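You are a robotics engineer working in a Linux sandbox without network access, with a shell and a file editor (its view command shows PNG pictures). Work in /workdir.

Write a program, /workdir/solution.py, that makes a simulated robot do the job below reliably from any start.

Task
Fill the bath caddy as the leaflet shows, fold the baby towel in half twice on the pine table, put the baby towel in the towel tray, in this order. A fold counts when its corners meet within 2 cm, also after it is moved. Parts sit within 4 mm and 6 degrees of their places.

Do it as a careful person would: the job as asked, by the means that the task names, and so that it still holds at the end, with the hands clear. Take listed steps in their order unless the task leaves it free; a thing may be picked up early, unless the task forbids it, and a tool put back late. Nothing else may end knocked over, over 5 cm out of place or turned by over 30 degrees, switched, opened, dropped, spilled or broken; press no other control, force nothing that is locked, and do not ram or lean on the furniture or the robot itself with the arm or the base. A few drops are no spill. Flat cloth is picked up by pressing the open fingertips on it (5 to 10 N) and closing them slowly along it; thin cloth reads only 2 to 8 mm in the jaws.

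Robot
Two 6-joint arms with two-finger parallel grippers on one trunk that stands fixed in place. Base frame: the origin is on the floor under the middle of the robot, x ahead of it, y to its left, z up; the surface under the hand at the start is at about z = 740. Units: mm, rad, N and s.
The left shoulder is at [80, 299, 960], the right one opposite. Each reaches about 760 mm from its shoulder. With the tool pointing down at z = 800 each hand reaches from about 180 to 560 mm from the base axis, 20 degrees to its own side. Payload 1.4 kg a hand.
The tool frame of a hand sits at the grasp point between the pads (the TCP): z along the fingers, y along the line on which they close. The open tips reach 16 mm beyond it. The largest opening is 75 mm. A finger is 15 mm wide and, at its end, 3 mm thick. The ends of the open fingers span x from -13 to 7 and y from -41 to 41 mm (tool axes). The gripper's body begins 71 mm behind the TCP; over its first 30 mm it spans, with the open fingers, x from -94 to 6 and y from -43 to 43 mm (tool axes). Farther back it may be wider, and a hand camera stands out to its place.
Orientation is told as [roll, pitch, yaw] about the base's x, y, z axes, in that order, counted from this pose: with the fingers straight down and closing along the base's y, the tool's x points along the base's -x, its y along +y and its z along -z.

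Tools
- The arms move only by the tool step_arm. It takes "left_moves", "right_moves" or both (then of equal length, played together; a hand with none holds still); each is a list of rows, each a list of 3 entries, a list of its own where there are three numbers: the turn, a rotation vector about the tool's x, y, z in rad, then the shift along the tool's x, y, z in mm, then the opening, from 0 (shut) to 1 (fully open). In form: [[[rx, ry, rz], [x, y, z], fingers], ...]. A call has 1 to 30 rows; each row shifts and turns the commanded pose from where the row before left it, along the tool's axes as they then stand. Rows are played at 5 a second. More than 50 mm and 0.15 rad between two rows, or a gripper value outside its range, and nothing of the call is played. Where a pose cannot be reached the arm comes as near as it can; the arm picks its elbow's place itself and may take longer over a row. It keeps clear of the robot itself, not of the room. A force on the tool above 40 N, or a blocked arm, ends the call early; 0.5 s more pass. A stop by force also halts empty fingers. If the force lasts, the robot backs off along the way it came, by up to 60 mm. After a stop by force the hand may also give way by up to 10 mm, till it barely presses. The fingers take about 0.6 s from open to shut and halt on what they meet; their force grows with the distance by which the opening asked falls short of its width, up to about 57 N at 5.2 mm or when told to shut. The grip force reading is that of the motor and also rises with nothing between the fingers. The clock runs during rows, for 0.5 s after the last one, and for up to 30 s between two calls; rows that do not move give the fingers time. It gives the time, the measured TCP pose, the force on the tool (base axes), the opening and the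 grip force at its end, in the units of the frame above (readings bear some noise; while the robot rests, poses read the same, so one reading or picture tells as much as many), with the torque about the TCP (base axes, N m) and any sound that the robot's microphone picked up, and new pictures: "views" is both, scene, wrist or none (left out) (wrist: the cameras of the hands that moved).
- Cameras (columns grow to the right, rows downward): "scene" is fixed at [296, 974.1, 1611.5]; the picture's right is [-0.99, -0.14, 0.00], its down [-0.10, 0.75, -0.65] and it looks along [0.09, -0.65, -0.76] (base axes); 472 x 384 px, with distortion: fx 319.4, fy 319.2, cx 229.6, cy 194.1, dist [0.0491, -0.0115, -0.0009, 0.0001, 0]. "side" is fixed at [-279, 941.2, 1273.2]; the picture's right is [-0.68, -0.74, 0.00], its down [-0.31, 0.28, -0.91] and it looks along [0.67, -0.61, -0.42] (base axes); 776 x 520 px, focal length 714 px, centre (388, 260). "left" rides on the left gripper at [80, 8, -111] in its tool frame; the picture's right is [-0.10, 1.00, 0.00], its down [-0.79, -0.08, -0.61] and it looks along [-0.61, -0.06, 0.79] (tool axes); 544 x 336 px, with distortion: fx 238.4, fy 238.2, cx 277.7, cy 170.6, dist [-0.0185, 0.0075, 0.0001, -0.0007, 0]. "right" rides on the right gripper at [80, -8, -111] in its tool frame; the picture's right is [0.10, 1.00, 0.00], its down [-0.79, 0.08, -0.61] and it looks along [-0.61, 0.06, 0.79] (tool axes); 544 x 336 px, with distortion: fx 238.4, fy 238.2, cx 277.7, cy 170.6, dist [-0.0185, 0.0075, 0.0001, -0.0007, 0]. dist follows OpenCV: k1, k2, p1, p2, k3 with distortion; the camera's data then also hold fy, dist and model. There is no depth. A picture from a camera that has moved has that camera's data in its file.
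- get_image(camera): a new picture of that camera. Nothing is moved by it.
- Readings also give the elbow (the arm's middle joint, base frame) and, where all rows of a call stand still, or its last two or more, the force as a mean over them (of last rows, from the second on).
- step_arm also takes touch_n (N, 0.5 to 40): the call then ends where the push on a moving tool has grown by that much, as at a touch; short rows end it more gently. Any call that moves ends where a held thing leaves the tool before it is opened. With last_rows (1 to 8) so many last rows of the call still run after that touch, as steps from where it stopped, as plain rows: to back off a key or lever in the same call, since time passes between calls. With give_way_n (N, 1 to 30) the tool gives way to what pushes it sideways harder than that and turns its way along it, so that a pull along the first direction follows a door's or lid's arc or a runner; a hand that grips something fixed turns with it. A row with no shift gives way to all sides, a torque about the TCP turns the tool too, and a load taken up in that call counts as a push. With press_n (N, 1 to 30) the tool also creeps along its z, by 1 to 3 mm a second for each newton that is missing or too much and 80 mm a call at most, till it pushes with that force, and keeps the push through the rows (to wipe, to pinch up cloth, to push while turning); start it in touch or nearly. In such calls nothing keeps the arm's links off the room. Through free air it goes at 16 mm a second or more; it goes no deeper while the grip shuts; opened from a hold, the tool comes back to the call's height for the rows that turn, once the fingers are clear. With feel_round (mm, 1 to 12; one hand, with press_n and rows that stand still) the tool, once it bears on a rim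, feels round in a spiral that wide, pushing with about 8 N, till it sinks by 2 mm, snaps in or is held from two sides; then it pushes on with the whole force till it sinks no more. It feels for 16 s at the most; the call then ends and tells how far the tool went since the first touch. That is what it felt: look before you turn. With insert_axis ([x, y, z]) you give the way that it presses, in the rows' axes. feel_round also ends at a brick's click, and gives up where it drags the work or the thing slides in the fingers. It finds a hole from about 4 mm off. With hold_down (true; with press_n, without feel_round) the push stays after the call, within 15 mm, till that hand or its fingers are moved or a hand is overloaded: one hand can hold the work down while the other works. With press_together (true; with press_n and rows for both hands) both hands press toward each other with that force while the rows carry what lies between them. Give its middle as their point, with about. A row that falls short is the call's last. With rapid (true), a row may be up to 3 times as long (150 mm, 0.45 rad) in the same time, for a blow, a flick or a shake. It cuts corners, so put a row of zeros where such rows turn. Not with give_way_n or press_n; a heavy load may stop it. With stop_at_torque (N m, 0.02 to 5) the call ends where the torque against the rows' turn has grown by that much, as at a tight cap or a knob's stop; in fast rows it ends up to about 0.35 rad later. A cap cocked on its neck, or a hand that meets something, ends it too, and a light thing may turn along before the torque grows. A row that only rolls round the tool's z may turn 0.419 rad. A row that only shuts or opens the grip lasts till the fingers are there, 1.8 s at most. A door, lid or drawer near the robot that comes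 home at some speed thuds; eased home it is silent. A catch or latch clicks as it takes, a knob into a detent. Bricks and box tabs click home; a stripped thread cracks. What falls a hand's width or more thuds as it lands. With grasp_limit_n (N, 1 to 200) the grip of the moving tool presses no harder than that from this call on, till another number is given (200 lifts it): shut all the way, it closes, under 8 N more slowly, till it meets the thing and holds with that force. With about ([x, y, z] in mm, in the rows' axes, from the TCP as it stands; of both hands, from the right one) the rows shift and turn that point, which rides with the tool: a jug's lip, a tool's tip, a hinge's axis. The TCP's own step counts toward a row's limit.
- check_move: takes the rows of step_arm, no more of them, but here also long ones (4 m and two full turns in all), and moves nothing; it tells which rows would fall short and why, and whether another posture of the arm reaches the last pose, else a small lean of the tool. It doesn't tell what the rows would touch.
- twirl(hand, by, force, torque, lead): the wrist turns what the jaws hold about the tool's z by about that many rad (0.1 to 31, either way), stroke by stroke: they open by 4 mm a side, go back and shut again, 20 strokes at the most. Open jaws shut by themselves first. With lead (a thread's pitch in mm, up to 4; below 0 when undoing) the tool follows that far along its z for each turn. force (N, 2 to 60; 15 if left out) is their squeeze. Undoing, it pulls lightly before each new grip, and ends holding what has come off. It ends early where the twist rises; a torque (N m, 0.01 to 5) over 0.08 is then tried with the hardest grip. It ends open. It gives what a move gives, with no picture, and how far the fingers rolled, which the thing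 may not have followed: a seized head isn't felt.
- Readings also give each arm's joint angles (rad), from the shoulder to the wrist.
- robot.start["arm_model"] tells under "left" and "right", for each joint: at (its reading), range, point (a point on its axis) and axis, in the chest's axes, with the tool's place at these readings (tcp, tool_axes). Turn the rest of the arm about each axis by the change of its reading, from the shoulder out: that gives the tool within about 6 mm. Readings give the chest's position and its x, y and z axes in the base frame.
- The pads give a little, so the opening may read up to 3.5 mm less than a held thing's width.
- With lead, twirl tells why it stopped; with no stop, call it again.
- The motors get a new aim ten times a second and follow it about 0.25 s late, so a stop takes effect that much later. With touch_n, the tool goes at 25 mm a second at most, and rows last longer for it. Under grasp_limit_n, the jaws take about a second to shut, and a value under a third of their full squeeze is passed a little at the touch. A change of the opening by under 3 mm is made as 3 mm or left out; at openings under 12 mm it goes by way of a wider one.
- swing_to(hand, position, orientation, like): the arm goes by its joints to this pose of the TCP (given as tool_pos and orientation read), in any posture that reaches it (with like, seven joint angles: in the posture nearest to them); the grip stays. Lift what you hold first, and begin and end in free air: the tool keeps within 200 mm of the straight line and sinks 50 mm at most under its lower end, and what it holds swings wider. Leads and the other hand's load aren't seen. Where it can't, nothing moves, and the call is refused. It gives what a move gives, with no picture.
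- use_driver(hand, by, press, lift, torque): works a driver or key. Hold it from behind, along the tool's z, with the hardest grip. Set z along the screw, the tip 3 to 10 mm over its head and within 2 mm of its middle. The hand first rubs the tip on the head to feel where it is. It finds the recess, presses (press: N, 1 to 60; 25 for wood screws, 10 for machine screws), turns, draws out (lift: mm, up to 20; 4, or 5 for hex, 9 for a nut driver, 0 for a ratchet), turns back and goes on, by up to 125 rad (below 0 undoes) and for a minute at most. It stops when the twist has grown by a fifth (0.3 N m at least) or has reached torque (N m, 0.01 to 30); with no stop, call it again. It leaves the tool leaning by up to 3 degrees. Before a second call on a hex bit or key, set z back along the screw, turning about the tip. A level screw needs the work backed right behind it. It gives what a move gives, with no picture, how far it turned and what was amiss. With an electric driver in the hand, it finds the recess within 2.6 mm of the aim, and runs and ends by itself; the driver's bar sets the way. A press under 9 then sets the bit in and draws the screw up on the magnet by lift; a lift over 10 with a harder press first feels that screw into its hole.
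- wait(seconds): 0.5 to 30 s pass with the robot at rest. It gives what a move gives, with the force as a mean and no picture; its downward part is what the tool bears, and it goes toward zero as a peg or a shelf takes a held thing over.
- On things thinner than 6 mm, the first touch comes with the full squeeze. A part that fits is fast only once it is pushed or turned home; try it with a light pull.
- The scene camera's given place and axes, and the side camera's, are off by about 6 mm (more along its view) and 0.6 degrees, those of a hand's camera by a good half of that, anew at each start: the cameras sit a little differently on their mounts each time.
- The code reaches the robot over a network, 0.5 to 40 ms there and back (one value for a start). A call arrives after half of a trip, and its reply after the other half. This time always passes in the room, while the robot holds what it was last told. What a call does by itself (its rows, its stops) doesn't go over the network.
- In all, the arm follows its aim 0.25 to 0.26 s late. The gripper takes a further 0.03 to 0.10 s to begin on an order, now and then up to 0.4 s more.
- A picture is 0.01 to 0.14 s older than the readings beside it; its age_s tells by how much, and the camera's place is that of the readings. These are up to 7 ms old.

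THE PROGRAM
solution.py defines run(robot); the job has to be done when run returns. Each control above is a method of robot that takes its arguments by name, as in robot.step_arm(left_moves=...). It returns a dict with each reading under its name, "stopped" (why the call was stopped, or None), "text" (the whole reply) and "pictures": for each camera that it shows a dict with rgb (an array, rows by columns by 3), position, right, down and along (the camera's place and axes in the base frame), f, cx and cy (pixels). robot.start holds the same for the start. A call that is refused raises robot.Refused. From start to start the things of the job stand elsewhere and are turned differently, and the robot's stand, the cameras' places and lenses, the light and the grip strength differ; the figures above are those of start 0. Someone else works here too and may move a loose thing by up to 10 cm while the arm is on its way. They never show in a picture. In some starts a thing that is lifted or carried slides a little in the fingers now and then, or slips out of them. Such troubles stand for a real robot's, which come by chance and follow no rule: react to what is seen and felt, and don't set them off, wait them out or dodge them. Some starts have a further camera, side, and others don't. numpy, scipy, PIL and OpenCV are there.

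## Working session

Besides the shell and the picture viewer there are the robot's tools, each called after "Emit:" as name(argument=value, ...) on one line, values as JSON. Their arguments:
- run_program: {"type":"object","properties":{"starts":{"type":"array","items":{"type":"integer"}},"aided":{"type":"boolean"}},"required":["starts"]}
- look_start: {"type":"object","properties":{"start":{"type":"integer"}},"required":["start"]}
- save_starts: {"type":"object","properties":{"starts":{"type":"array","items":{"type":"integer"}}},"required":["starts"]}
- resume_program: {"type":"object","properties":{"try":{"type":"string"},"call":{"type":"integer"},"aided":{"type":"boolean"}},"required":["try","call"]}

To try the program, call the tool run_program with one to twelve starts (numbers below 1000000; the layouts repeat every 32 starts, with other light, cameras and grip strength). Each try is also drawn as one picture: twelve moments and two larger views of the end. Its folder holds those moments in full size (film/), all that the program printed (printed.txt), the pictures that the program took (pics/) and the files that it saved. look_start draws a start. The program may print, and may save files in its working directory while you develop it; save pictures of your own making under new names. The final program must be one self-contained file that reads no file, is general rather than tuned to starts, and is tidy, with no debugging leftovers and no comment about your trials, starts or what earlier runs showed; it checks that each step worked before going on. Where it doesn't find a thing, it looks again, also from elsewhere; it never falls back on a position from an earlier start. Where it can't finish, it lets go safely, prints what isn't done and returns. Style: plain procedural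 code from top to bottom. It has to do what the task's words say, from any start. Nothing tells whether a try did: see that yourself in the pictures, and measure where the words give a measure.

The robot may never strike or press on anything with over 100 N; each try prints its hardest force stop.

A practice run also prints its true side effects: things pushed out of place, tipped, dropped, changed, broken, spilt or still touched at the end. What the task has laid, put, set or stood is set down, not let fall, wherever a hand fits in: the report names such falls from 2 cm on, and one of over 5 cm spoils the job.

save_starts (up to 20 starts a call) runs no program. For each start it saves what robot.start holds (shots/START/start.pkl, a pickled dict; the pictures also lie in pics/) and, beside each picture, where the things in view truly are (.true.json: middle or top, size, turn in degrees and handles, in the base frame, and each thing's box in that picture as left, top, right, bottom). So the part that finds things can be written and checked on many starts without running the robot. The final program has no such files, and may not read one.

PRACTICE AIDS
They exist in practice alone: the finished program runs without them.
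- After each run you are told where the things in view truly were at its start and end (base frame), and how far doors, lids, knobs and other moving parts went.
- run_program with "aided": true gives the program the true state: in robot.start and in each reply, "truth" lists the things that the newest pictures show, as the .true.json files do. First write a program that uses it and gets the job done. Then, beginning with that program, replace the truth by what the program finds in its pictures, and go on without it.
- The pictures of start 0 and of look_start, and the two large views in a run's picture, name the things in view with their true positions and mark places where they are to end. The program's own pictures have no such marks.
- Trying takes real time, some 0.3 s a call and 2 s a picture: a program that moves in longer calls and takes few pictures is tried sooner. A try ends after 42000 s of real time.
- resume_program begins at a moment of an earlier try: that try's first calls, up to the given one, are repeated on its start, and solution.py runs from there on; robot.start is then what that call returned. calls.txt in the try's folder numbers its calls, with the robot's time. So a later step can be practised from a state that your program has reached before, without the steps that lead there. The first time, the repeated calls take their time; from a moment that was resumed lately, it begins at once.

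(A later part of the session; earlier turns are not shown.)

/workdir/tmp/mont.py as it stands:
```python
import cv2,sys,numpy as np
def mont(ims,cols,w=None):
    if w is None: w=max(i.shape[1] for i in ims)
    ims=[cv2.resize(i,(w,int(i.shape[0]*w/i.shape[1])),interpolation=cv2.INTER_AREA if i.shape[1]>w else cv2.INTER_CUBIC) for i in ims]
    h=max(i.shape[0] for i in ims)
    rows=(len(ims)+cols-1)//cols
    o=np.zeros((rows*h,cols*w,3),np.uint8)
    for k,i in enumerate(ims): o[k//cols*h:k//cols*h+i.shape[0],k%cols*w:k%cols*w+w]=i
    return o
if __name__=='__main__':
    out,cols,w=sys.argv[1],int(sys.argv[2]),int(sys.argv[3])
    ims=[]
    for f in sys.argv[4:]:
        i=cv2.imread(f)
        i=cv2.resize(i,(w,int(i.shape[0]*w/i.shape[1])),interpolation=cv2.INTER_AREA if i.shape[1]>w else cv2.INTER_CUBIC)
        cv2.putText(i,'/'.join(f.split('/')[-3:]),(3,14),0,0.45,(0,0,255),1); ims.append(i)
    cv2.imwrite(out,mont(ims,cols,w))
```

Emit:
run_program(starts=[9,12,15,16,18,19,20,23,26,31,8,0], aided=true)

```text
start 9: the program ran to its end; ended at 229 s after 154 calls; force stops 0; side effects: none; picture: runs/071_start9/film.png
truly, at the start (base frame, mm): bath caddy middle [472.0, 343.0, 760.0], turned 91.0 degrees; bath foam bottle middle [541.0, 531.0, 802.0], turned 93.0 degrees; shampoo bottle middle [327.0, 718.0, 799.0], turned 21.0 degrees; body milk bottle middle [541.0, 587.0, 794.0], turned -12.0 degrees; massage oil bottle middle [227.0, 472.0, 789.0], turned -21.0 degrees; caddy divider middle [291.0, 609.0, 769.0], turned -74.0 degrees; caddy divider middle [305.0, 559.0, 769.0], turned -74.0 degrees; baby soap middle [277.0, 318.0, 752.0], turned 53.0 degrees; cream jar middle [317.0, 424.0, 763.0], turned 111.0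 degrees; little duck middle [402.0, 662.0, 764.0], turned -44.0 degrees; baby hairbrush middle [291.0, 219.0, 805.0], turned -95.0 degrees; bath thermometer middle [353.0, 217.0, 797.0], turned -95.0 degrees; baby towel middle [441.0, 36.0, 745.0], its own corners [[271.0, 164.0, 743.0], [274.0, -95.0, 743.0], [610.0, -70.0, 743.0], [610.0, 156.0, 743.0]], 95% lying open; pine table top [595.0, 200.0, 740.0], turned -90.0 degrees; towel tray top [494.0, -277.0, 744.0], turned -69.0 degrees; brush block middle [323.0, 219.0, 756.0], turned -95.0 degrees
truly, at the end (base frame, mm): bath caddy middle [472.0, 343.0, 760.0], turned 91.0 degrees; bath foam bottle middle [541.0, 531.0, 802.0], turned 93.0 degrees; shampoo bottle middle [327.0, 718.0, 799.0], turned 21.0 degrees; body milk bottle middle [541.0, 587.0, 794.0], turned -12.0 degrees; massage oil bottle middle [227.0, 472.0, 789.0], turned -21.0 degrees; caddy divider middle [291.0, 609.0, 769.0], turned -74.0 degrees; caddy divider middle [305.0, 559.0, 769.0], turned -74.0 degrees; baby soap middle [277.0, 318.0, 752.0], turned 53.0 degrees; cream jar middle [317.0, 424.0, 763.0], turned 111.0 degrees; little duck middle [402.0, 662.0, 764.0], turned -44.0 degrees; baby hairbrush middle [291.0, 219.0, 805.0], turned -95.0 degrees; bath thermometer middle [353.0, 217.0, 797.0], turned -95.0 degrees; baby towel middle [374.0, 29.0, 753.0], its own corners [[443.0, 116.0, 749.0], [446.0, 79.0, 754.0], [438.0, 63.0, 767.0], [448.0, 112.0, 743.0]], 31% lying open; pine table top [595.0, 200.0, 740.0], turned -90.0 degrees; towel tray top [494.0, -277.0, 744.0], turned -69.0 degrees; brush block middle [323.0, 219.0, 756.0], turned -95.0 degrees

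start 12: the program ran to its end; ended at 309 s after 213 calls; force stops 0; side effects: none; picture: runs/071_start12/film.png
truly, at the start (base frame, mm): bath caddy middle [484.0, 403.0, 760.0], turned 88.0 degrees; bath foam bottle middle [523.0, 753.0, 802.0], turned 4.0 degrees; shampoo bottle middle [447.0, 830.0, 799.0], turned -149.0 degrees; body milk bottle middle [346.0, 830.0, 794.0], turned 177.0 degrees; massage oil bottle middle [540.0, 575.0, 789.0], turned -28.0 degrees; caddy divider middle [381.0, 669.0, 769.0], turned -87.0 degrees; caddy divider middle [384.0, 618.0, 769.0], turned -87.0 degrees; baby soap middle [271.0, 674.0, 752.0], turned -137.0 degrees; cream jar middle [339.0, 517.0, 763.0], turned 33.0 degrees; little duck middle [244.0, 572.0, 764.0], turned 155.0 degrees; baby hairbrush middle [219.0, 346.0, 805.0], turned -121.0 degrees; bath thermometer middle [274.0, 317.0, 797.0], turned -121.0 degrees; baby towel middle [360.0, 100.0, 745.0], its own corners [[191.0, 228.0, 743.0], [193.0, -31.0, 743.0], [529.0, -6.0, 743.0], [529.0, 219.0, 743.0]], 97% lying open; pine table top [545.0, 250.0, 740.0], turned -90.0 degrees; towel tray top [343.0, -177.0, 744.0], turned -110.0 degrees; brush block middle [247.0, 333.0, 756.0], turned -121.0 degrees
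truly, at the end (base frame, mm): bath caddy middle [484.0, 403.0, 760.0], turned 88.0 degrees; bath foam bottle middle [523.0, 753.0, 802.0], turned 4.0 degrees; shampoo bottle middle [447.0, 830.0, 799.0], turned -149.0 degrees; body milk bottle middle [346.0, 830.0, 794.0], turned 177.0 degrees; massage oil bottle middle [540.0, 575.0, 789.0], turned -28.0 degrees; caddy divider middle [381.0, 669.0, 769.0], turned -87.0 degrees; caddy divider middle [384.0, 618.0, 769.0], turned -87.0 degrees; baby soap middle [271.0, 674.0, 752.0], turned -137.0 degrees; cream jar middle [339.0, 517.0, 763.0], turned 33.0 degrees; little duck middle [244.0, 572.0, 764.0], turned 155.0 degrees; baby hairbrush middle [219.0, 346.0, 805.0], turned -121.0 degrees; bath thermometer middle [274.0, 317.0, 797.0], turned -121.0 degrees; baby towel middle [340.0, -186.0, 756.0], its own corners [[434.0, -153.0, 752.0], [441.0, -153.0, 754.0], [420.0, -169.0, 767.0], [437.0, -156.0, 747.0]], 28% lying open; pine table top [545.0, 250.0, 740.0], turned -90.0 degrees; towel tray top [343.0, -177.0, 744.0], turned -110.0 degrees; brush block middle [247.0, 333.0, 756.0], turned -121.0 degrees

start 15: the program ran to its end; ended at 308 s after 211 calls; force stops 0; side effects: none; picture: runs/071_start15/film.png
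truly, at the start (base frame, mm): bath caddy middle [432.0, 366.0, 760.0], turned 100.0 degrees; bath foam bottle middle [578.0, 606.0, 802.0], turned 145.0 degrees; shampoo bottle middle [360.0, 625.0, 799.0], turned 96.0 degrees; body milk bottle middle [386.0, 683.0, 794.0], turned -97.0 degrees; massage oil bottle middle [491.0, 627.0, 789.0], turned 46.0 degrees; caddy divider middle [278.0, 672.0, 769.0], turned -91.0 degrees; caddy divider middle [278.0, 620.0, 769.0], turned -91.0 degrees; baby soap middle [467.0, 737.0, 752.0], turned 118.0 degrees; cream jar middle [238.0, 376.0, 763.0], turned -82.0 degrees; little duck middle [207.0, 449.0, 764.0], turned -124.0 degrees; baby hairbrush middle [233.0, 216.0, 805.0], turned -66.0 degrees; bath thermometer middle [289.0, 243.0, 797.0], turned -66.0 degrees; baby towel middle [360.0, 50.0, 745.0], its own corners [[191.0, 178.0, 743.0], [193.0, -81.0, 743.0], [529.0, -56.0, 743.0], [529.0, 169.0, 743.0]], 97% lying open; pine table top [545.0, 200.0, 740.0], turned -90.0 degrees; towel tray top [398.0, -196.0, 744.0], turned -84.0 degrees; brush block middle [261.0, 231.0, 756.0], turned -66.0 degrees
truly, at the end (base frame, mm): bath caddy middle [432.0, 366.0, 760.0], turned 100.0 degrees; bath foam bottle middle [578.0, 606.0, 802.0], turned 145.0 degrees; shampoo bottle middle [360.0, 625.0, 799.0], turned 96.0 degrees; body milk bottle middle [386.0, 683.0, 794.0], turned -97.0 degrees; massage oil bottle middle [491.0, 627.0, 789.0], turned 46.0 degrees; caddy divider middle [278.0, 672.0, 769.0], turned -91.0 degrees; caddy divider middle [278.0, 620.0, 769.0], turned -91.0 degrees; baby soap middle [467.0, 737.0, 752.0], turned 118.0 degrees; cream jar middle [238.0, 376.0, 763.0], turned -82.0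 degrees; little duck middle [207.0, 449.0, 764.0], turned -124.0 degrees; baby hairbrush middle [233.0, 216.0, 805.0], turned -66.0 degrees; bath thermometer middle [289.0, 243.0, 797.0], turned -66.0 degrees; baby towel middle [409.0, -209.0, 756.0], its own corners [[478.0, -138.0, 752.0], [487.0, -142.0, 752.0], [480.0, -156.0, 768.0], [486.0, -145.0, 747.0]], 27% lying open; pine table top [545.0, 200.0, 740.0], turned -90.0 degrees; towel tray top [399.0, -200.0, 744.0], turned -85.0 degrees; towel tray middle [399.0, -200.0, 754.0], turned -85.0 degrees

start 16: the program ran to its end; ended at 259 s after 166 calls; force stops 0; side effects: none; picture: runs/071_start16/film.png
truly, at the start (base frame, mm): bath caddy middle [459.0, 358.0, 760.0], turned -90.0 degrees; bath foam bottle middle [621.0, 452.0, 802.0], turned 52.0 degrees; shampoo bottle middle [592.0, 746.0, 799.0], turned 73.0 degrees; body milk bottle middle [487.0, 626.0, 794.0], turned -32.0 degrees; massage oil bottle middle [596.0, 293.0, 789.0], turned 146.0 degrees; caddy divider middle [256.0, 553.0, 769.0], turned -95.0 degrees; caddy divider middle [252.0, 501.0, 769.0], turned -95.0 degrees; baby soap middle [403.0, 670.0, 752.0], turned -67.0 degrees; cream jar middle [277.0, 382.0, 763.0], turned -47.0 degrees; little duck middle [257.0, 289.0, 764.0], turned -164.0 degrees; baby hairbrush middle [251.0, 212.0, 805.0], turned -97.0 degrees; bath thermometer middle [313.0, 208.0, 797.0], turned -97.0 degrees; baby towel middle [385.0, 44.0, 745.0], its own corners [[207.0, 161.0, 743.0], [227.0, -98.0, 743.0], [560.0, -51.0, 743.0], [546.0, 175.0, 743.0]], 96% lying open; pine table top [595.0, 200.0, 740.0], turned -90.0 degrees; towel tray top [419.0, -216.0, 744.0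], turned -92.0 degrees; brush block middle [282.0, 212.0, 756.0], turned -97.0 degrees
truly, at the end (base frame, mm): bath caddy middle [459.0, 358.0, 760.0], turned -90.0 degrees; bath foam bottle middle [621.0, 452.0, 802.0], turned 52.0 degrees; shampoo bottle middle [592.0, 746.0, 799.0], turned 73.0 degrees; body milk bottle middle [487.0, 626.0, 794.0], turned -32.0 degrees; massage oil bottle middle [596.0, 293.0, 789.0], turned 146.0 degrees; caddy divider middle [256.0, 553.0, 769.0], turned -95.0 degrees; caddy divider middle [252.0, 501.0, 769.0], turned -95.0 degrees; baby soap middle [403.0, 670.0, 752.0], turned -67.0 degrees; cream jar middle [277.0, 382.0, 763.0], turned -47.0 degrees; little duck middle [257.0, 289.0, 764.0], turned -164.0 degrees; baby hairbrush middle [251.0, 212.0, 805.0], turned -97.0 degrees; bath thermometer middle [313.0, 208.0, 797.0], turned -97.0 degrees; baby towel middle [398.0, 26.0, 749.0], its own corners [[467.0, 128.0, 749.0], [478.0, 65.0, 765.0], [462.0, -119.0, 743.0], [473.0, 131.0, 743.0]], 41% lying open; pine table top [595.0, 200.0, 740.0], turned -90.0 degrees; towel tray top [430.0, -60.0, 759.0], turned -88.0 degrees; towel tray middle [430.0, -62.0, 769.0], turned -88.0 degrees

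start 18: the program ran to its end; ended at 312 s after 212 calls; force stops 0; side effects: none; picture: runs/071_start18/film.png
truly, at the start (base frame, mm): bath caddy middle [492.0, 425.0, 760.0], turned -98.0 degrees; bath foam bottle middle [597.0, 729.0, 802.0], turned 87.0 degrees; shampoo bottle middle [433.0, 609.0, 799.0], turned -11.0 degrees; body milk bottle middle [359.0, 558.0, 794.0], turned -136.0 degrees; massage oil bottle middle [365.0, 407.0, 789.0], turned 169.0 degrees; caddy divider middle [317.0, 724.0, 769.0], turned -87.0 degrees; caddy divider middle [319.0, 672.0, 769.0], turned -87.0 degrees; baby soap middle [217.0, 711.0, 752.0], turned 177.0 degrees; cream jar middle [215.0, 570.0, 763.0], turned 36.0 degrees; little duck middle [253.0, 446.0, 764.0], turned -166.0 degrees; baby hairbrush middle [203.0, 316.0, 805.0], turned -70.0 degrees; bath thermometer middle [260.0, 340.0, 797.0], turned -70.0 degrees; baby towel middle [384.0, 155.0, 745.0], its own corners [[211.0, 279.0, 743.0], [220.0, 19.0, 743.0], [555.0, 53.0, 743.0], [550.0, 279.0, 743.0]], 95% lying open; pine table top [545.0, 300.0, 740.0], turned -90.0 degrees; towel tray top [381.0, -110.0, 744.0], turned -76.0 degrees; towel tray middle [381.0, -110.0, 754.0], turned -76.0 degrees
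truly, at the end (base frame, mm): bath caddy middle [492.0, 425.0, 760.0], turned -98.0 degrees; bath foam bottle middle [597.0, 729.0, 802.0], turned 87.0 degrees; shampoo bottle middle [433.0, 609.0, 799.0], turned -11.0 degrees; body milk bottle middle [359.0, 558.0, 794.0], turned -136.0 degrees; massage oil bottle middle [365.0, 407.0, 789.0], turned 169.0 degrees; caddy divider middle [317.0, 724.0, 769.0], turned -87.0 degrees; caddy divider middle [319.0, 672.0, 769.0], turned -87.0 degrees; baby soap middle [217.0, 711.0, 752.0], turned 177.0 degrees; cream jar middle [215.0, 570.0, 763.0], turned 36.0 degrees; little duck middle [253.0, 446.0, 764.0], turned -166.0 degrees; baby hairbrush middle [203.0, 316.0, 805.0], turned -70.0 degrees; bath thermometer middle [260.0, 340.0, 797.0], turned -70.0 degrees; baby towel middle [386.0, -123.0, 757.0], its own corners [[444.0, -44.0, 753.0], [451.0, -39.0, 755.0], [445.0, -59.0, 766.0], [449.0, -47.0, 747.0]], 27% lying open; pine table top [545.0, 300.0, 740.0], turned -90.0 degrees; towel tray top [381.0, -110.0, 744.0], turned -76.0 degrees; brush block middle [231.0, 329.0, 756.0], turned -70.0 degrees

start 19: the program ran to its end; ended at 237 s after 159 calls; force stops 0; side effects: none; picture: runs/071_start19/film.png
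truly, at the start (base frame, mm): bath caddy middle [559.0, 358.0, 760.0], turned -90.0 degrees; bath foam bottle middle [680.0, 443.0, 802.0], turned -100.0 degrees; shampoo bottle middle [680.0, 542.0, 799.0], turned 16.0 degrees; body milk bottle middle [313.0, 601.0, 794.0], turned -131.0 degrees; massage oil bottle middle [398.0, 331.0, 789.0], turned -97.0 degrees; caddy divider middle [434.0, 567.0, 769.0], turned -96.0 degrees; caddy divider middle [429.0, 516.0, 769.0], turned -96.0 degrees; baby soap middle [534.0, 633.0, 752.0], turned 151.0 degrees; cream jar middle [347.0, 451.0, 763.0], turned -85.0 degrees; little duck middle [551.0, 539.0, 764.0], turned 176.0 degrees; baby hairbrush middle [345.0, 252.0, 805.0], turned -110.0 degrees; bath thermometer middle [405.0, 233.0, 797.0], turned -110.0 degrees; baby towel middle [575.0, 58.0, 745.0], its own corners [[410.0, 192.0, 743.0], [403.0, -67.0, 743.0], [740.0, -54.0, 743.0], [748.0, 172.0, 743.0]], 95% lying open; pine table top [695.0, 200.0, 740.0], turned -90.0 degrees; towel tray top [543.0, -216.0, 744.0], turned -103.0 degrees; brush block middle [376.0, 244.0, 756.0], turned -110.0 degrees
truly, at the end (base frame, mm): bath caddy middle [559.0, 358.0, 760.0], turned -90.0 degrees; bath foam bottle middle [680.0, 443.0, 802.0], turned -100.0 degrees; shampoo bottle middle [680.0, 542.0, 799.0], turned 16.0 degrees; body milk bottle middle [313.0, 601.0, 794.0], turned -131.0 degrees; massage oil bottle middle [398.0, 331.0, 789.0], turned -97.0 degrees; caddy divider middle [434.0, 567.0, 769.0], turned -96.0 degrees; caddy divider middle [429.0, 516.0, 769.0], turned -96.0 degrees; baby soap middle [534.0, 633.0, 752.0], turned 151.0 degrees; cream jar middle [347.0, 451.0, 763.0], turned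 -85.0 degrees; little duck middle [551.0, 539.0, 764.0], turned 176.0 degrees; baby hairbrush middle [345.0, 252.0, 805.0], turned -110.0 degrees; bath thermometer middle [405.0, 233.0, 797.0], turned -110.0 degrees; baby towel middle [418.0, 27.0, 752.0], its own corners [[486.0, 113.0, 751.0], [507.0, 60.0, 756.0], [490.0, 18.0, 759.0], [499.0, 102.0, 743.0]], 32% lying open; pine table top [695.0, 200.0, 740.0], turned -90.0 degrees; towel tray top [543.0, -216.0, 744.0], turned -103.0 degrees; brush block middle [376.0, 244.0, 756.0], turned -110.0 degrees

start 20: the program ran to its end; ended at 268 s after 189 calls; force stops 0; side effects: none; picture: runs/071_start20/film.png
truly, at the start (base frame, mm): bath caddy middle [529.0, 210.0, 760.0], turned -75.0 degrees; bath foam bottle middle [444.0, 414.0, 802.0], turned 134.0 degrees; shampoo bottle middle [536.0, 462.0, 799.0], turned -142.0 degrees; body milk bottle middle [675.0, 499.0, 794.0], turned -14.0 degrees; massage oil bottle middle [287.0, 279.0, 789.0], turned 171.0 degrees; caddy divider middle [338.0, 492.0, 769.0], turned -91.0 degrees; caddy divider middle [336.0, 440.0, 769.0], turned -91.0 degrees; baby soap middle [563.0, 586.0, 752.0], turned 81.0 degrees; cream jar middle [352.0, 350.0, 763.0], turned 124.0 degrees; little duck middle [377.0, 270.0, 764.0], turned -147.0 degrees; baby hairbrush middle [293.0, 188.0, 805.0], turned -93.0 degrees; bath thermometer middle [355.0, 188.0, 797.0], turned -93.0 degrees; baby towel middle [475.0, -85.0, 745.0], its own corners [[309.0, 48.0, 743.0], [305.0, -212.0, 743.0], [641.0, -196.0, 743.0], [647.0, 30.0, 743.0]], 96% lying open; pine table top [645.0, 50.0, 740.0], turned -90.0 degrees; towel tray top [532.0, -398.0, 744.0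], turned -62.0 degrees; slotted block middle [337.0, 466.0, 750.0], turned -91.0 degrees
truly, at the end (base frame, mm): bath caddy middle [529.0, 210.0, 760.0], turned -75.0 degrees; bath foam bottle middle [444.0, 414.0, 802.0], turned 134.0 degrees; shampoo bottle middle [536.0, 462.0, 799.0], turned -142.0 degrees; body milk bottle middle [675.0, 499.0, 794.0], turned -14.0 degrees; massage oil bottle middle [287.0, 279.0, 789.0], turned 171.0 degrees; caddy divider middle [338.0, 492.0, 769.0], turned -91.0 degrees; caddy divider middle [336.0, 440.0, 769.0], turned -91.0 degrees; baby soap middle [563.0, 586.0, 752.0], turned 81.0 degrees; cream jar middle [352.0, 350.0, 763.0], turned 124.0 degrees; little duck middle [377.0, 270.0, 764.0], turned -147.0 degrees; baby hairbrush middle [293.0, 188.0, 805.0], turned -93.0 degrees; bath thermometer middle [355.0, 188.0, 797.0], turned -93.0 degrees; baby towel middle [544.0, -418.0, 757.0], its own corners [[572.0, -323.0, 751.0], [577.0, -318.0, 755.0], [578.0, -334.0, 766.0], [581.0, -327.0, 747.0]], 27% lying open; pine table top [645.0, 50.0, 740.0], turned -90.0 degrees; towel tray top [532.0, -398.0, 744.0], turned -62.0 degrees; towel tray middle [532.0, -398.0, 754.0], turned -62.0 degrees

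start 23: the program ran to its end; ended at 285 s after 199 calls; force stops 0; side effects: none; picture: runs/071_start23/film.png
truly, at the start (base frame, mm): bath caddy middle [455.0, 316.0, 760.0], turned -90.0 degrees; bath foam bottle middle [570.0, 516.0, 802.0], turned -163.0 degrees; shampoo bottle middle [450.0, 691.0, 799.0], turned 79.0 degrees; body milk bottle middle [580.0, 331.0, 794.0], turned -60.0 degrees; massage oil bottle middle [331.0, 490.0, 789.0], turned 166.0 degrees; caddy divider middle [337.0, 619.0, 769.0], turned -100.0 degrees; caddy divider middle [328.0, 567.0, 769.0], turned -100.0 degrees; baby soap middle [528.0, 684.0, 752.0], turned 104.0 degrees; cream jar middle [269.0, 473.0, 763.0], turned 78.0 degrees; little duck middle [331.0, 347.0, 764.0], turned 6.0 degrees; baby hairbrush middle [253.0, 220.0, 805.0], turned -89.0 degrees; bath thermometer middle [315.0, 224.0, 797.0], turned -89.0 degrees; baby towel middle [449.0, 55.0, 745.0], its own corners [[274.0, 176.0, 743.0], [288.0, -83.0, 743.0], [622.0, -42.0, 743.0], [612.0, 183.0, 743.0]], 96% lying open; pine table top [595.0, 200.0, 740.0], turned -90.0 degrees; towel tray top [462.0, -248.0, 744.0], turned -109.0 degrees; slotted block middle [333.0, 593.0, 750.0], turned -100.0 degrees
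truly, at the end (base frame, mm): bath caddy middle [455.0, 316.0, 760.0], turned -90.0 degrees; bath foam bottle middle [570.0, 516.0, 802.0], turned -163.0 degrees; shampoo bottle middle [450.0, 691.0, 799.0], turned 79.0 degrees; body milk bottle middle [580.0, 331.0, 794.0], turned -60.0 degrees; massage oil bottle middle [331.0, 490.0, 789.0], turned 166.0 degrees; caddy divider middle [337.0, 619.0, 769.0], turned -100.0 degrees; caddy divider middle [328.0, 567.0, 769.0], turned -100.0 degrees; baby soap middle [528.0, 684.0, 752.0], turned 104.0 degrees; cream jar middle [269.0, 473.0, 763.0], turned 78.0 degrees; little duck middle [331.0, 347.0, 764.0], turned 6.0 degrees; baby hairbrush middle [253.0, 220.0, 805.0], turned -89.0 degrees; bath thermometer middle [315.0, 224.0, 797.0], turned -89.0 degrees; baby towel middle [376.0, 20.0, 746.0], its own corners [[438.0, 162.0, 750.0], [475.0, -86.0, 746.0], [453.0, -99.0, 743.0], [447.0, 147.0, 743.0]], 52% lying open; pine table top [595.0, 200.0, 740.0], turned -90.0 degrees; towel tray top [493.0, -47.0, 751.0], turned -81.0 degrees; towel tray middle [494.0, -47.0, 761.0], turned -81.0 degrees

start 26: the program ran to its end; ended at 258 s after 184 calls; force stops 0; side effects: none; picture: runs/071_start26/film.png
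truly, at the start (base frame, mm): bath caddy middle [461.0, 380.0, 760.0], turned -92.0 degrees; bath foam bottle middle [580.0, 413.0, 802.0], turned 55.0 degrees; shampoo bottle middle [230.0, 625.0, 799.0], turned -108.0 degrees; body milk bottle middle [423.0, 564.0, 794.0], turned 53.0 degrees; massage oil bottle middle [243.0, 767.0, 789.0], turned -127.0 degrees; caddy divider middle [378.0, 685.0, 769.0], turned -90.0 degrees; caddy divider middle [378.0, 633.0, 769.0], turned -90.0 degrees; baby soap middle [311.0, 541.0, 752.0], turned -128.0 degrees; cream jar middle [554.0, 668.0, 763.0], turned 103.0 degrees; little duck middle [269.0, 459.0, 764.0], turned -1.0 degrees; baby hairbrush middle [259.0, 353.0, 805.0], turned -119.0 degrees; bath thermometer middle [315.0, 326.0, 797.0], turned -118.0 degrees; baby towel middle [421.0, 116.0, 745.0], its own corners [[246.0, 236.0, 743.0], [260.0, -23.0, 743.0], [594.0, 17.0, 743.0], [584.0, 243.0, 743.0]], 95% lying open; pine table top [595.0, 250.0, 740.0], turned -90.0 degrees; towel tray top [490.0, -232.0, 744.0], turned -120.0 degrees; towel tray middle [490.0, -232.0, 754.0], turned -120.0 degrees
truly, at the end (base frame, mm): bath caddy middle [461.0, 380.0, 760.0], turned -92.0 degrees; bath foam bottle middle [580.0, 413.0, 802.0], turned 55.0 degrees; shampoo bottle middle [230.0, 625.0, 799.0], turned -108.0 degrees; body milk bottle middle [423.0, 564.0, 794.0], turned 53.0 degrees; massage oil bottle middle [243.0, 767.0, 789.0], turned -127.0 degrees; caddy divider middle [378.0, 685.0, 769.0], turned -90.0 degrees; caddy divider middle [378.0, 633.0, 769.0], turned -90.0 degrees; baby soap middle [311.0, 541.0, 752.0], turned -128.0 degrees; cream jar middle [554.0, 668.0, 763.0], turned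 103.0 degrees; little duck middle [269.0, 459.0, 764.0], turned -1.0 degrees; baby hairbrush middle [259.0, 353.0, 805.0], turned -119.0 degrees; bath thermometer middle [315.0, 326.0, 797.0], turned -118.0 degrees; baby towel middle [483.0, -244.0, 756.0], its own corners [[574.0, -215.0, 754.0], [586.0, -228.0, 749.0], [578.0, -244.0, 765.0], [580.0, -226.0, 747.0]], 28% lying open; pine table top [595.0, 250.0, 740.0], turned -90.0 degrees; towel tray top [490.0, -232.0, 744.0], turned -120.0 degrees; brush block middle [288.0, 341.0, 756.0], turned -118.0 degrees

start 31: the program ran to its end; ended at 370 s after 256 calls; force stops 0; side effects: none; picture: runs/071_start31/film.png
truly, at the start (base frame, mm): bath caddy middle [509.0, 408.0, 760.0], turned -90.0 degrees; bath foam bottle middle [723.0, 521.0, 802.0], turned 11.0 degrees; shampoo bottle middle [512.0, 754.0, 799.0], turned -78.0 degrees; body milk bottle middle [631.0, 451.0, 794.0], turned 102.0 degrees; massage oil bottle middle [339.0, 673.0, 789.0], turned -131.0 degrees; caddy divider middle [443.0, 653.0, 769.0], turned -120.0 degrees; caddy divider middle [417.0, 607.0, 769.0], turned -120.0 degrees; baby soap middle [578.0, 628.0, 752.0], turned 126.0 degrees; cream jar middle [303.0, 498.0, 763.0], turned -23.0 degrees; little duck middle [382.0, 453.0, 764.0], turned -96.0 degrees; baby hairbrush middle [327.0, 341.0, 805.0], turned -98.0 degrees; bath thermometer middle [389.0, 334.0, 797.0], turned -98.0 degrees; baby towel middle [475.0, 118.0, 745.0], its own corners [[301.0, 240.0, 743.0], [313.0, -19.0, 743.0], [647.0, 18.0, 743.0], [640.0, 244.0, 743.0]], 95% lying open; pine table top [645.0, 250.0, 740.0], turned -90.0 degrees; towel tray top [560.0, -205.0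, 744.0], turned -59.0 degrees; slotted block middle [430.0, 630.0, 750.0], turned -120.0 degrees
truly, at the end (base frame, mm): bath caddy middle [509.0, 408.0, 760.0], turned -90.0 degrees; bath foam bottle middle [723.0, 521.0, 802.0], turned 11.0 degrees; shampoo bottle middle [512.0, 754.0, 799.0], turned -78.0 degrees; body milk bottle middle [631.0, 451.0, 794.0], turned 102.0 degrees; massage oil bottle middle [339.0, 673.0, 789.0], turned -131.0 degrees; caddy divider middle [443.0, 653.0, 769.0], turned -120.0 degrees; caddy divider middle [417.0, 607.0, 769.0], turned -120.0 degrees; baby soap middle [578.0, 628.0, 752.0], turned 126.0 degrees; cream jar middle [303.0, 498.0, 763.0], turned -23.0 degrees; little duck middle [382.0, 453.0, 764.0], turned -96.0 degrees; baby hairbrush middle [327.0, 341.0, 805.0], turned -98.0 degrees; bath thermometer middle [389.0, 334.0, 797.0], turned -98.0 degrees; baby towel middle [566.0, -216.0, 756.0], its own corners [[605.0, -124.0, 754.0], [614.0, -124.0, 759.0], [623.0, -135.0, 764.0], [612.0, -131.0, 747.0]], 28% lying open; pine table top [645.0, 250.0, 740.0], turned -90.0 degrees; towel tray top [560.0, -205.0, 744.0], turned -59.0 degrees; brush block middle [358.0, 339.0, 756.0], turned -98.0 degrees

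start 8: the program ran to its end; ended at 205 s after 129 calls; force stops 0; side effects: none; picture: runs/071_start8/film.png
truly, at the start (base frame, mm): bath caddy middle [609.0, 425.0, 760.0], turned -110.0 degrees; bath foam bottle middle [429.0, 813.0, 802.0], turned -140.0 degrees; shampoo bottle middle [636.0, 680.0, 799.0], turned -35.0 degrees; body milk bottle middle [454.0, 548.0, 794.0], turned 171.0 degrees; massage oil bottle middle [529.0, 692.0, 789.0], turned -123.0 degrees; caddy divider middle [377.0, 646.0, 769.0], turned -93.0 degrees; caddy divider middle [374.0, 594.0, 769.0], turned -93.0 degrees; baby soap middle [436.0, 396.0, 752.0], turned -131.0 degrees; cream jar middle [512.0, 810.0, 763.0], turned 98.0 degrees; little duck middle [370.0, 494.0, 764.0], turned 167.0 degrees; baby hairbrush middle [387.0, 281.0, 805.0], turned -73.0 degrees; bath thermometer middle [446.0, 302.0, 797.0], turned -73.0 degrees; baby towel middle [490.0, 90.0, 745.0], its own corners [[313.0, 207.0, 743.0], [332.0, -51.0, 743.0], [665.0, -5.0, 743.0], [651.0, 220.0, 743.0]], 96% lying open; pine table top [695.0, 250.0, 740.0], turned -90.0 degrees; towel tray top [477.0, -176.0, 744.0], turned -101.0 degrees; slotted block middle [376.0, 620.0, 750.0], turned -93.0 degrees
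truly, at the end (base frame, mm): bath caddy middle [609.0, 425.0, 760.0], turned -110.0 degrees; bath foam bottle middle [429.0, 813.0, 802.0], turned -140.0 degrees; shampoo bottle middle [636.0, 680.0, 799.0], turned -35.0 degrees; body milk bottle middle [454.0, 548.0, 794.0], turned 171.0 degrees; massage oil bottle middle [529.0, 692.0, 789.0], turned -123.0 degrees; caddy divider middle [377.0, 646.0, 769.0], turned -93.0 degrees; caddy divider middle [374.0, 594.0, 769.0], turned -93.0 degrees; baby soap middle [436.0, 396.0, 752.0], turned -131.0 degrees; cream jar middle [512.0, 810.0, 763.0], turned 98.0 degrees; little duck middle [370.0, 494.0, 764.0], turned 167.0 degrees; baby hairbrush middle [387.0, 281.0, 805.0], turned -73.0 degrees; bath thermometer middle [446.0, 302.0, 797.0], turned -73.0 degrees; baby towel middle [413.0, 97.0, 746.0], its own corners [[474.0, 238.0, 750.0], [512.0, -9.0, 757.0], [494.0, -33.0, 743.0], [482.0, 226.0, 743.0]], 53% lying open; pine table top [695.0, 250.0, 740.0], turned -90.0 degrees; towel tray top [477.0, -176.0, 744.0], turned -101.0 degrees; brush block middle [416.0, 293.0, 756.0], turned -73.0 degrees

start 0: the program ran to its end; ended at 257 s after 183 calls; force stops 0; side effects: none; picture: runs/071_start0/film.png
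truly, at the start (base frame, mm): bath caddy middle [535.0, 350.0, 760.0], turned -96.0 degrees; bath foam bottle middle [329.0, 742.0, 802.0], turned -82.0 degrees; shampoo bottle middle [398.0, 497.0, 799.0], turned 45.0 degrees; body milk bottle middle [586.0, 595.0, 794.0], turned -105.0 degrees; massage oil bottle middle [407.0, 654.0, 789.0], turned -15.0 degrees; caddy divider middle [275.0, 595.0, 769.0], turned -67.0 degrees; caddy divider middle [296.0, 547.0, 769.0], turned -67.0 degrees; baby soap middle [467.0, 604.0, 752.0], turned -3.0 degrees; cream jar middle [325.0, 388.0, 763.0], turned 55.0 degrees; little duck middle [311.0, 294.0, 764.0], turned -144.0 degrees; baby hairbrush middle [286.0, 206.0, 805.0], turned -85.0 degrees; bath thermometer middle [348.0, 215.0, 797.0], turned -85.0 degrees; baby towel middle [433.0, 47.0, 745.0], its own corners [[263.0, 175.0, 743.0], [266.0, -84.0, 743.0], [602.0, -59.0, 743.0], [602.0, 167.0, 743.0]], 95% lying open; pine table top [595.0, 200.0, 740.0], turned -90.0 degrees; towel tray top [487.0, -239.0, 744.0], turned -77.0 degrees; brush block middle [317.0, 212.0, 756.0], turned -85.0 degrees
truly, at the end (base frame, mm): bath caddy middle [535.0, 350.0, 760.0], turned -96.0 degrees; bath foam bottle middle [329.0, 742.0, 802.0], turned -82.0 degrees; shampoo bottle middle [398.0, 497.0, 799.0], turned 45.0 degrees; body milk bottle middle [586.0, 595.0, 794.0], turned -105.0 degrees; massage oil bottle middle [407.0, 654.0, 789.0], turned -15.0 degrees; caddy divider middle [275.0, 595.0, 769.0], turned -67.0 degrees; caddy divider middle [296.0, 547.0, 769.0], turned -67.0 degrees; baby soap middle [467.0, 604.0, 752.0], turned -3.0 degrees; cream jar middle [325.0, 388.0, 763.0], turned 55.0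 degrees; little duck middle [311.0, 294.0, 764.0], turned -144.0 degrees; baby hairbrush middle [286.0, 206.0, 805.0], turned -85.0 degrees; bath thermometer middle [348.0, 215.0, 797.0], turned -85.0 degrees; baby towel middle [489.0, -252.0, 756.0], its own corners [[536.0, -172.0, 754.0], [558.0, -174.0, 756.0], [567.0, -189.0, 759.0], [554.0, -175.0, 747.0]], 28% lying open; pine table top [595.0, 200.0, 740.0], turned -90.0 degrees; towel tray top [487.0, -239.0, 744.0], turned -77.0 degrees; towel tray middle [487.0, -239.0, 754.0], turned -77.0 degrees
```

```bash
cd /workdir && python3 tmp/ts.py 071; grep -A12 "STAGE 1" runs/071_start23/log.txt | cut -c1-230
```

```text
071_start0
  F1 @73 85 [2.3, 2.4] [-0.1, 0.2] l s0.10  c0.0 L(-15  14) R(  5  23) z[10.  8.]
  fold2 @116 L2(-16  12) L3(  4   1) L4(  0  -3) z[10. 12. 19.] max 23 125 [4.1] [-0.05] r s0.25 d120 c0.3 g L(-16  13) R(  9  19)
  grip  @152 L2(-16  13) L3(  4   3) L4(  2  -1) z[10. 12. 18.] max 23 165 [8.4] [-0.05] r s0.30 d c0.1
  tray  @152 L2(-18   3) L3(  4   1) L4( 13 -14) z[14. 16. 19.] max 35 
    box [-89 -80] [83 47] centre [ 0 -13 12] tray moved [0. 0.] 
071_start8
  F1 @80 92 [2.2, 2.9] [-0.15, 0.2] l s0.10  c0.1 L( -7  12) R( 19  23) z[10. 17.]
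    TROUBLE 126 a pose is out of reach
071_start9
  F1 @74 86 [2.7, 2.9] [0.15, 0.5] l s0.10  c1.5 L( -4   4) R(  9  15) z[ 9. 21.]
  fold2 @118 L2( -5   4) L3( -1 -33) L4( -9 -49) z[ 9. 14. 27.] max 53 127 [3.2] [0.0] r s0.25 d90 c0.2 g L( -5   4) R( 13  14)
    MESS
071_start12
  F1 @103 115 [3.5, 2.9] [-0.05, 0.25] l s0.10  c0.1 L( -5   9) R( 14  19) z[11. 19.]
  fold2 @146 L2( -6   4) L3(  3   4) L4(-19  -8) z[ 8.  9. 23.] max 25 155 [4.5] [-0.05] l s0.17 d0 c0.4 g L( -6   4) R( 20   4)
  grip  @182 L2( -6   5) L3(  2   6) L4(-19  -8) z[ 7.  8. 23.] max 26 195 [8.3] [0.0] r s0.30 d c0.0
  tray  @182 L2( -3   3) L3(  4   3) L4(-16 -14) z[12. 14. 27.] max 26 
    box [-87 -70] [83 56] centre [ 0 -9 12] tray moved [0. 0.] 
071_start15
  F1 @101 113 [2.4, 2.8] [-0.05, 0.25] l s0.10  c0.1 L( -8   9) R( 14  23) z[11. 19.]
  fold2 @144 L2(-10   9) L3( -2   3) L4(-20   0) z[10.  7. 24.] max 20 153 [3.6] [-0.2] l s0.05 d0 c6.4 g L(-10   8) R( 25  16)
  grip  @180 L2( -9   9) L3( -1   3) L4(-19   1) z[ 9.  7. 24.] max 19 193 [8.0] [0.0] r s0.30 d c0.0
  tray  @180 L2( -8   6) L3(  1   3) L4( -5 -11) z[12. 12. 28.] max 18 
    box [-78 -80] [92 51] centre [ 9 -9 12] tray moved [ 1. -4.] 
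071_start16
  F1 @101 113 [3.2, 3.0] [0.2, 0.65] l s0.10  c3.1 L( -6   5) R(  8  14) z[ 9. 20.]
    TROUBLE 163 a pose is out of reach
071_start18
  F1 @100 113 [2.6, 2.6] [-0.15, 0.2] l s0.10  c0.0 L( -3  11) R( 18  22) z[10. 18.]
  fold2 @145 L2( -6  11) L3(  1  13) L4(-17   0) z[ 8. 10. 22.] max 22 154 [4.3] [-0.05] l s0.05 d0 c0.1 g L( -5  11) R( 29  18)
  grip  @181 L2( -5  10) L3(  1  13) L4(-16   2) z[ 7.  9. 22.] max 21 194 [8.2] [-0.05] r s0.30 d c0.1
  tray  @181 L2( -5   3) L3(  1   8) L4( -3 -12) z[13. 15. 26.] max 21 
    box [-87 -82] [85 51] centre [ 1 -13 13] tray moved [0. 0.] 
071_start19
    REGAIN 29 left None [  8.   20.1 -24.2  21.8 -12.4  19.8]
  F1 @80 92 [2.3, 2.6] [-0.15, 0.15] l s0.10  c0.0 L(-12  13) R(  5  19) z[11.  8.]
  fold2 @123 L2(-13  11) L3(  9 -42) L4( -7 -84) z[11. 16. 19.] max 95 132 [3.9] [-0.05] r s0.22 d120 c1.0 g L(-12  12) R( 13  15)
    MESS
071_start20
  F1 @77 90 [2.2, 2.5] [-0.15, 0.15] l s0.10  c0.0 L( -6  10) R( 15  20) z[10. 17.]
  fold2 @122 L2( -6   9) L3(  2  10) L4(-14   2) z[ 8.  9. 23.] max 18 131 [4.3] [0.0] r s0.25 d30 c0.1 g L( -6  10) R( 21  16)
  grip  @158 L2( -6   9) L3(  2  11) L4(-14   4) z[ 7.  9. 23.] max 17 171 [8.4] [-0.25] r s0.30 d c3.2
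  tray  @158 L2( -9   4) L3( -4   9) L4( -3  -7) z[11. 15. 26.] max 16 
    box [-91 -87] [79 49] centre [ 1 -23 13] tray moved [0. 0.] 
071_start23
  F1 @73 85 [3.0, 2.7] [0.2, 0.6] l s0.10  c2.5 L( -8  15) R( 16  25) z[10. 14.]
    REGAIN 124 right None [ -8.5  53.5  38.  -77.3 -16.9  12.8]
    TROUBLE 127 the towel's edge was not caught
    REGAIN 155 right None [ -7.8  49.8  39.9 -81.   12.3  15.3]
    TROUBLE 158 the towel's edge was not caught
    TROUBLE 197 a pose is out of reach
071_start26
  F1 @74 86 [2.4, 2.7] [-0.1, 0.2] l s0.10  c0.0 L(-10  11) R( 15  25) z[11. 20.]
  fold2 @117 L2(-12  10) L3(  5  -1) L4(-15  -2) z[11.  6. 23.] max 20 126 [5.1] [-0.05] r s0.25 d150 c0.4 g L(-11  10) R( 24  21)
  grip  @153 L2(-11  10) L3(  6  -1) L4(-14   0) z[11.  5. 23.] max 20 166 [7.8] [-0.05] r s0.30 d c0.1
  tray  @153 L2( -6  11) L3(  6  -2) L4( -2 -18) z[14.  9. 25.] max 29 
    box [-94 -78] [81 51] centre [ 0 -13 12] tray moved [0. 0.] 
071_start31
    REGAIN 102 left None [ 562.9 -294.  -766.4 1216.5  -31.5 -923.7]
    REGAIN 107 right None [-591.6 -365.9 -319.4  964.6  146.2 1036.1]
  F1 @146 158 [2.6, 2.6] [-0.15, 0.15] l s0.10  c0.0 L( -6  15) R(  6  20) z[11.  8.]
  fold2 @189 L2( -6  13) L3(  2   6) L4( -2  -1) z[10. 15. 20.] max 15 198 [4.3] [-0.1] l s0.25 d0 c0.9 g L( -6  13) R( 11  17)
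  grip  @225 L2( -6  14) L3(  2   8) L4(  0   0) z[10. 14. 20.] max 15 238 [8.2] [-0.3] r s0.30 d c2.8
  tray  @225 L2( -7   7) L3(  2   7) L4( 11  -4) z[14. 19. 24.] max 21 
    box [-89 -87] [88 49] centre [ 0 -12 12] tray moved [0. 0.] 
STAGE 1 117
 EDGE 117 [ 389.9 -112.1] yaw 6.5 half 83.3 moved [8.2 0.8] true [(1, 17, -89), (2, -7, -71)]
 EDGE 123 [ 385.4 -115.5] yaw 2.9 half 83.2 moved [-2.9  4.9] true [(1, 26, -92), (2, 1, -76)]
REGAIN 124 right None [ -8.5  53.5  38.  -77.3 -16.9  12.8]
TROUBLE 127 the towel's edge was not caught
SNAP trouble 128 [ 438  162  750  476  -85  754  461 -111  743  447  147  743] 760.0 0.53
 pre 128
SNAP after 132 [ 438  162  750  476  -85  754  461 -111  743  447  147  743] 760.0 0.53
 BOX 148 [371.5  14.6] 8.3 [176. 273.] 1
STAGE 1 148
 EDGE 148 [ 390.2 -111.8] yaw 7.5 half 83.7 moved [ 8.5 -0.6] true [(1, 15, -89), (2, -8, -70)]
 EDGE 154 [ 384.8 -116. ] yaw 2.6 half 83.6 moved [-3.5  5.9] true [(1, 27, -93), (2, 2, -76)]
REGAIN 155 right None [ -7.8  49.8  39.9 -81.   12.3  15.3]
TROUBLE 158 the towel's edge was not caught
SNAP trouble 159 [ 438  162  750  476  -85  754  460 -112  743  447  147  743] 761.0 0.53
 pre 159
SNAP after 163 [ 438  162  750  476  -85  754  460 -112  743  447  147  743] 761.0 0.53
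 BOX 179 [372.1  16.3] 8.0 [175.4 271.1] 1
STAGE 1 179
 EDGE 179 [ 391.4 -107.3] yaw 9.0 half 83.7 moved [12.5 -1.7] true [(1, 9, -87), (2, -15, -67)]
 EDGE 185 [ 386.2 -109.8] yaw 9.4 half 85.3 moved [-1.7  5.5] true [(1, 10, -93), (2, -14, -72)]
 GRIP 188 [3.8] [0.3] r s0.05 d90 c22.7 [('r', array([-2.2, -2.3, 18.6]), array([-29.9,  -0.1]))]
SNAP grip 189 [438 162 750 472 -79 762 450 -89 743 447 147 743] 762.0 0.51
 CARRY 190 [('r', 2.4, array([  4. ,   0.7, -12.1]), array([-33. ,  18.5]))]
SNAP carry 191 [438 162 750 473 -84 753 453 -99 743 447 147 743] 760.0 0.52
 EDGE 193 None
 CARRY 194 [('r', 4.9, array([ -2.9, -16.1,   0.2]), array([-35. ,  32.1]))]
SNAP carry 195 [438 162 750 474 -84 745 452 -97 742 447 147 743] 760.0 0.52
 pre 195
TROUBLE 197 a pose is out of reach
SNAP trouble 198 [438 162 750 475 -86 746 453 -99 743 447 147 743] 760.0 0.52
```

```bash
cd /workdir && grep -B1 -A16 "STAGE 0" runs/071_start0/log.txt | cut -c1-260; grep -A16 "STAGE 1" runs/071_start19/log.txt | cut -c1-200; grep -A10 "STAGE 1" runs/071_start8/log.txt | cut -c1-200; grep -B3 -A3 REGAIN runs/071_start31/log.txt | cut -c1-200; python3 tmp/tv.py 071_start0:108,112 071_start19:115,119 071_start20:114,118 071_start18:137,141 071_start9:114,118,146,150
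```

```text
 BOX 73 [438.  44.] 0.0 [356. 264.] 0
STAGE 0 73
 EDGE 73 [262.6  42.1] yaw 0.4 half 125.2 moved [ 0.6 -1.9] true [(0, 1, 133), (1, 3, -126)]
 lane [270.9  27.1] [  0. -15.]
 EDGE 82 [264.2  42.6] yaw 0.4 half 125.2 moved [1.6 0.6] true [(0, 0, 132), (1, 1, -127)]
 GRIP 85 [2.3, 2.4] [-0.1, 0.2] l s0.10  c0.0 [('l', array([-3.9,  2.2,  0. ]), array([10. , -9.9])), ('r', array([-1.6, -3. ,  1.1]), array([ 9.7, 19.9]))]
SNAP grip 86 [274 168 746 278 -68 753 586 -85 743 587 174 743] 755.0 0.95
 CARRY 87 [('l', 2.3, array([ 4.1, -8.4,  2.4]), array([  5., -10.])), ('r', 2.4, array([2.6, 8.1, 0.1]), array([ 4.8, 19.9]))]
SNAP carry 88 [280 170 758 280 -74 764 586 -85 743 587 174 743] 765.0 0.95
 CARRY 89 [('l', 2.3, array([ 4.8, -8.7,  1.2]), array([  0.1, -10. ])), ('r', 2.4, array([6.9, 7.7, 1.2]), array([-0.1, 19.9]))]
SNAP carry 90 [211 153 903 215 -92 910 452 -94 743 446 165 743] 912.0 0.74
 EDGE 94 [447.9  34.4] yaw 1.3 half 122.0 moved [-8.  -5.9] true [(2, -1, 128), (3, -1, -131)]
 CARRY 95 [('l', 2.3, array([ 0.1, -7.4, -0.9]), array([  0.2, -10. ])), ('r', 2.4, array([3. , 9.8, 2.3]), array([-0.5, 19.9]))]
SNAP carry 96 [416 176 778 426 -68 789 449 -94 743 446 165 743] 789.0 0.52
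 pre 96
SNAP fold1 100 [431 179 750 454 -71 748 449 -94 743 446 165 743] 758.0 0.53
REL fold1 [-15  14   5  23] z [10  8  3  3] max 24
 BOX 116 [362.8  37.5] 1.5 [173.5 270.7] 1
STAGE 1 123
 EDGE 123 [405.  -79.8] yaw -0.6 half 85.4 moved [7.2 0.5] true [(1, 13, -90), (2, -6, -84)]
 EDGE 129 [404.4 -79.1] yaw -2.1 half 85.4 moved [0.8 0.5] true [(1, 14, -90), (2, -5, -85)]
 GRIP 132 [3.9] [-0.05] r s0.22 d120 c1.0 [('r', array([-2.9, -0.8, -3. ]), array([ 5.8, 21.2]))]
SNAP grip 133 [483 177 751 491 -77 748 478 -92 743 495 165 743] 767.0 0.5
 CARRY 134 [('r', 3.9, array([-0.5,  5.5, -0.2]), array([ 5. , -0.2]))]
SNAP carry 135 [ 486  113  751  484 -104  845  481 -107  841  499  102  743] 871.0 0.4
 EDGE 137 None
 CARRY 138 [('r', 3.9, array([ 1.4, -2.5, -0.9]), array([5.1, 9.9]))]
SNAP carry 139 [486 113 751 507  36 789 489  18 761 499 102 743] 813.0 0.31
 pre 139
SNAP fold2 143 [486 113 751 507  60 756 490  18 759 499 102 743] 783.0 0.32
REL fold2 [-13  11   8 -42  -9 -84] z [11 16 19  3] max 95
 BOX 159 [422.  28.] 0.0 [196. 172.] None
MESS
STAGE 1 124
 EDGE 124 [430.3 -31.4] yaw 6.6 half 82.2 moved [5.4 1.4] true [(1, 13, -84), (2, -9, -63)]
TROUBLE 126 a pose is out of reach
SNAP trouble 127 [474 238 750 512  -9 757 494 -33 743 482 226 743] 759.0 0.53
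 pre 127
way[k - 1], way[k], step, PINCH)) for arm, way in zip(arms, ways))
  File "solution.py", line 1770, in <genexpr>
    count = max(len(line(arm, way[k - 1], way[k], step, PINCH)) for arm, way in zip(arms, ways))
                    ~~~~^^^^^^^^^^^^^^^^^^^^^^^^^^^^^^^^^^^^^^
  File "solution.py", line 298, in line
    raise Trouble("a pose is out of reach")
 pre 96
SNAP fold1 100 [237 226 745 223 -21 739 562 -17 743 554 242 743] 750.0 0.99
REL fold1 [-317  -16 -339   -4] z [ 5 -1  3  3] max 339
REGAIN 102 left None [ 562.9 -294.  -766.4 1216.5  -31.5 -923.7]
REGAIN 107 right None [-591.6 -365.9 -319.4  964.6  146.2 1036.1]
 BOX 119 [387. 107.] 0.0 [338. 266.] 0
STAGE 0 119
 EDGE 119 [220.5 107.5] yaw -0.5 half 128.4 moved [4.2 0.3] true [(0, 7, 124), (1, 4, -128)]
```

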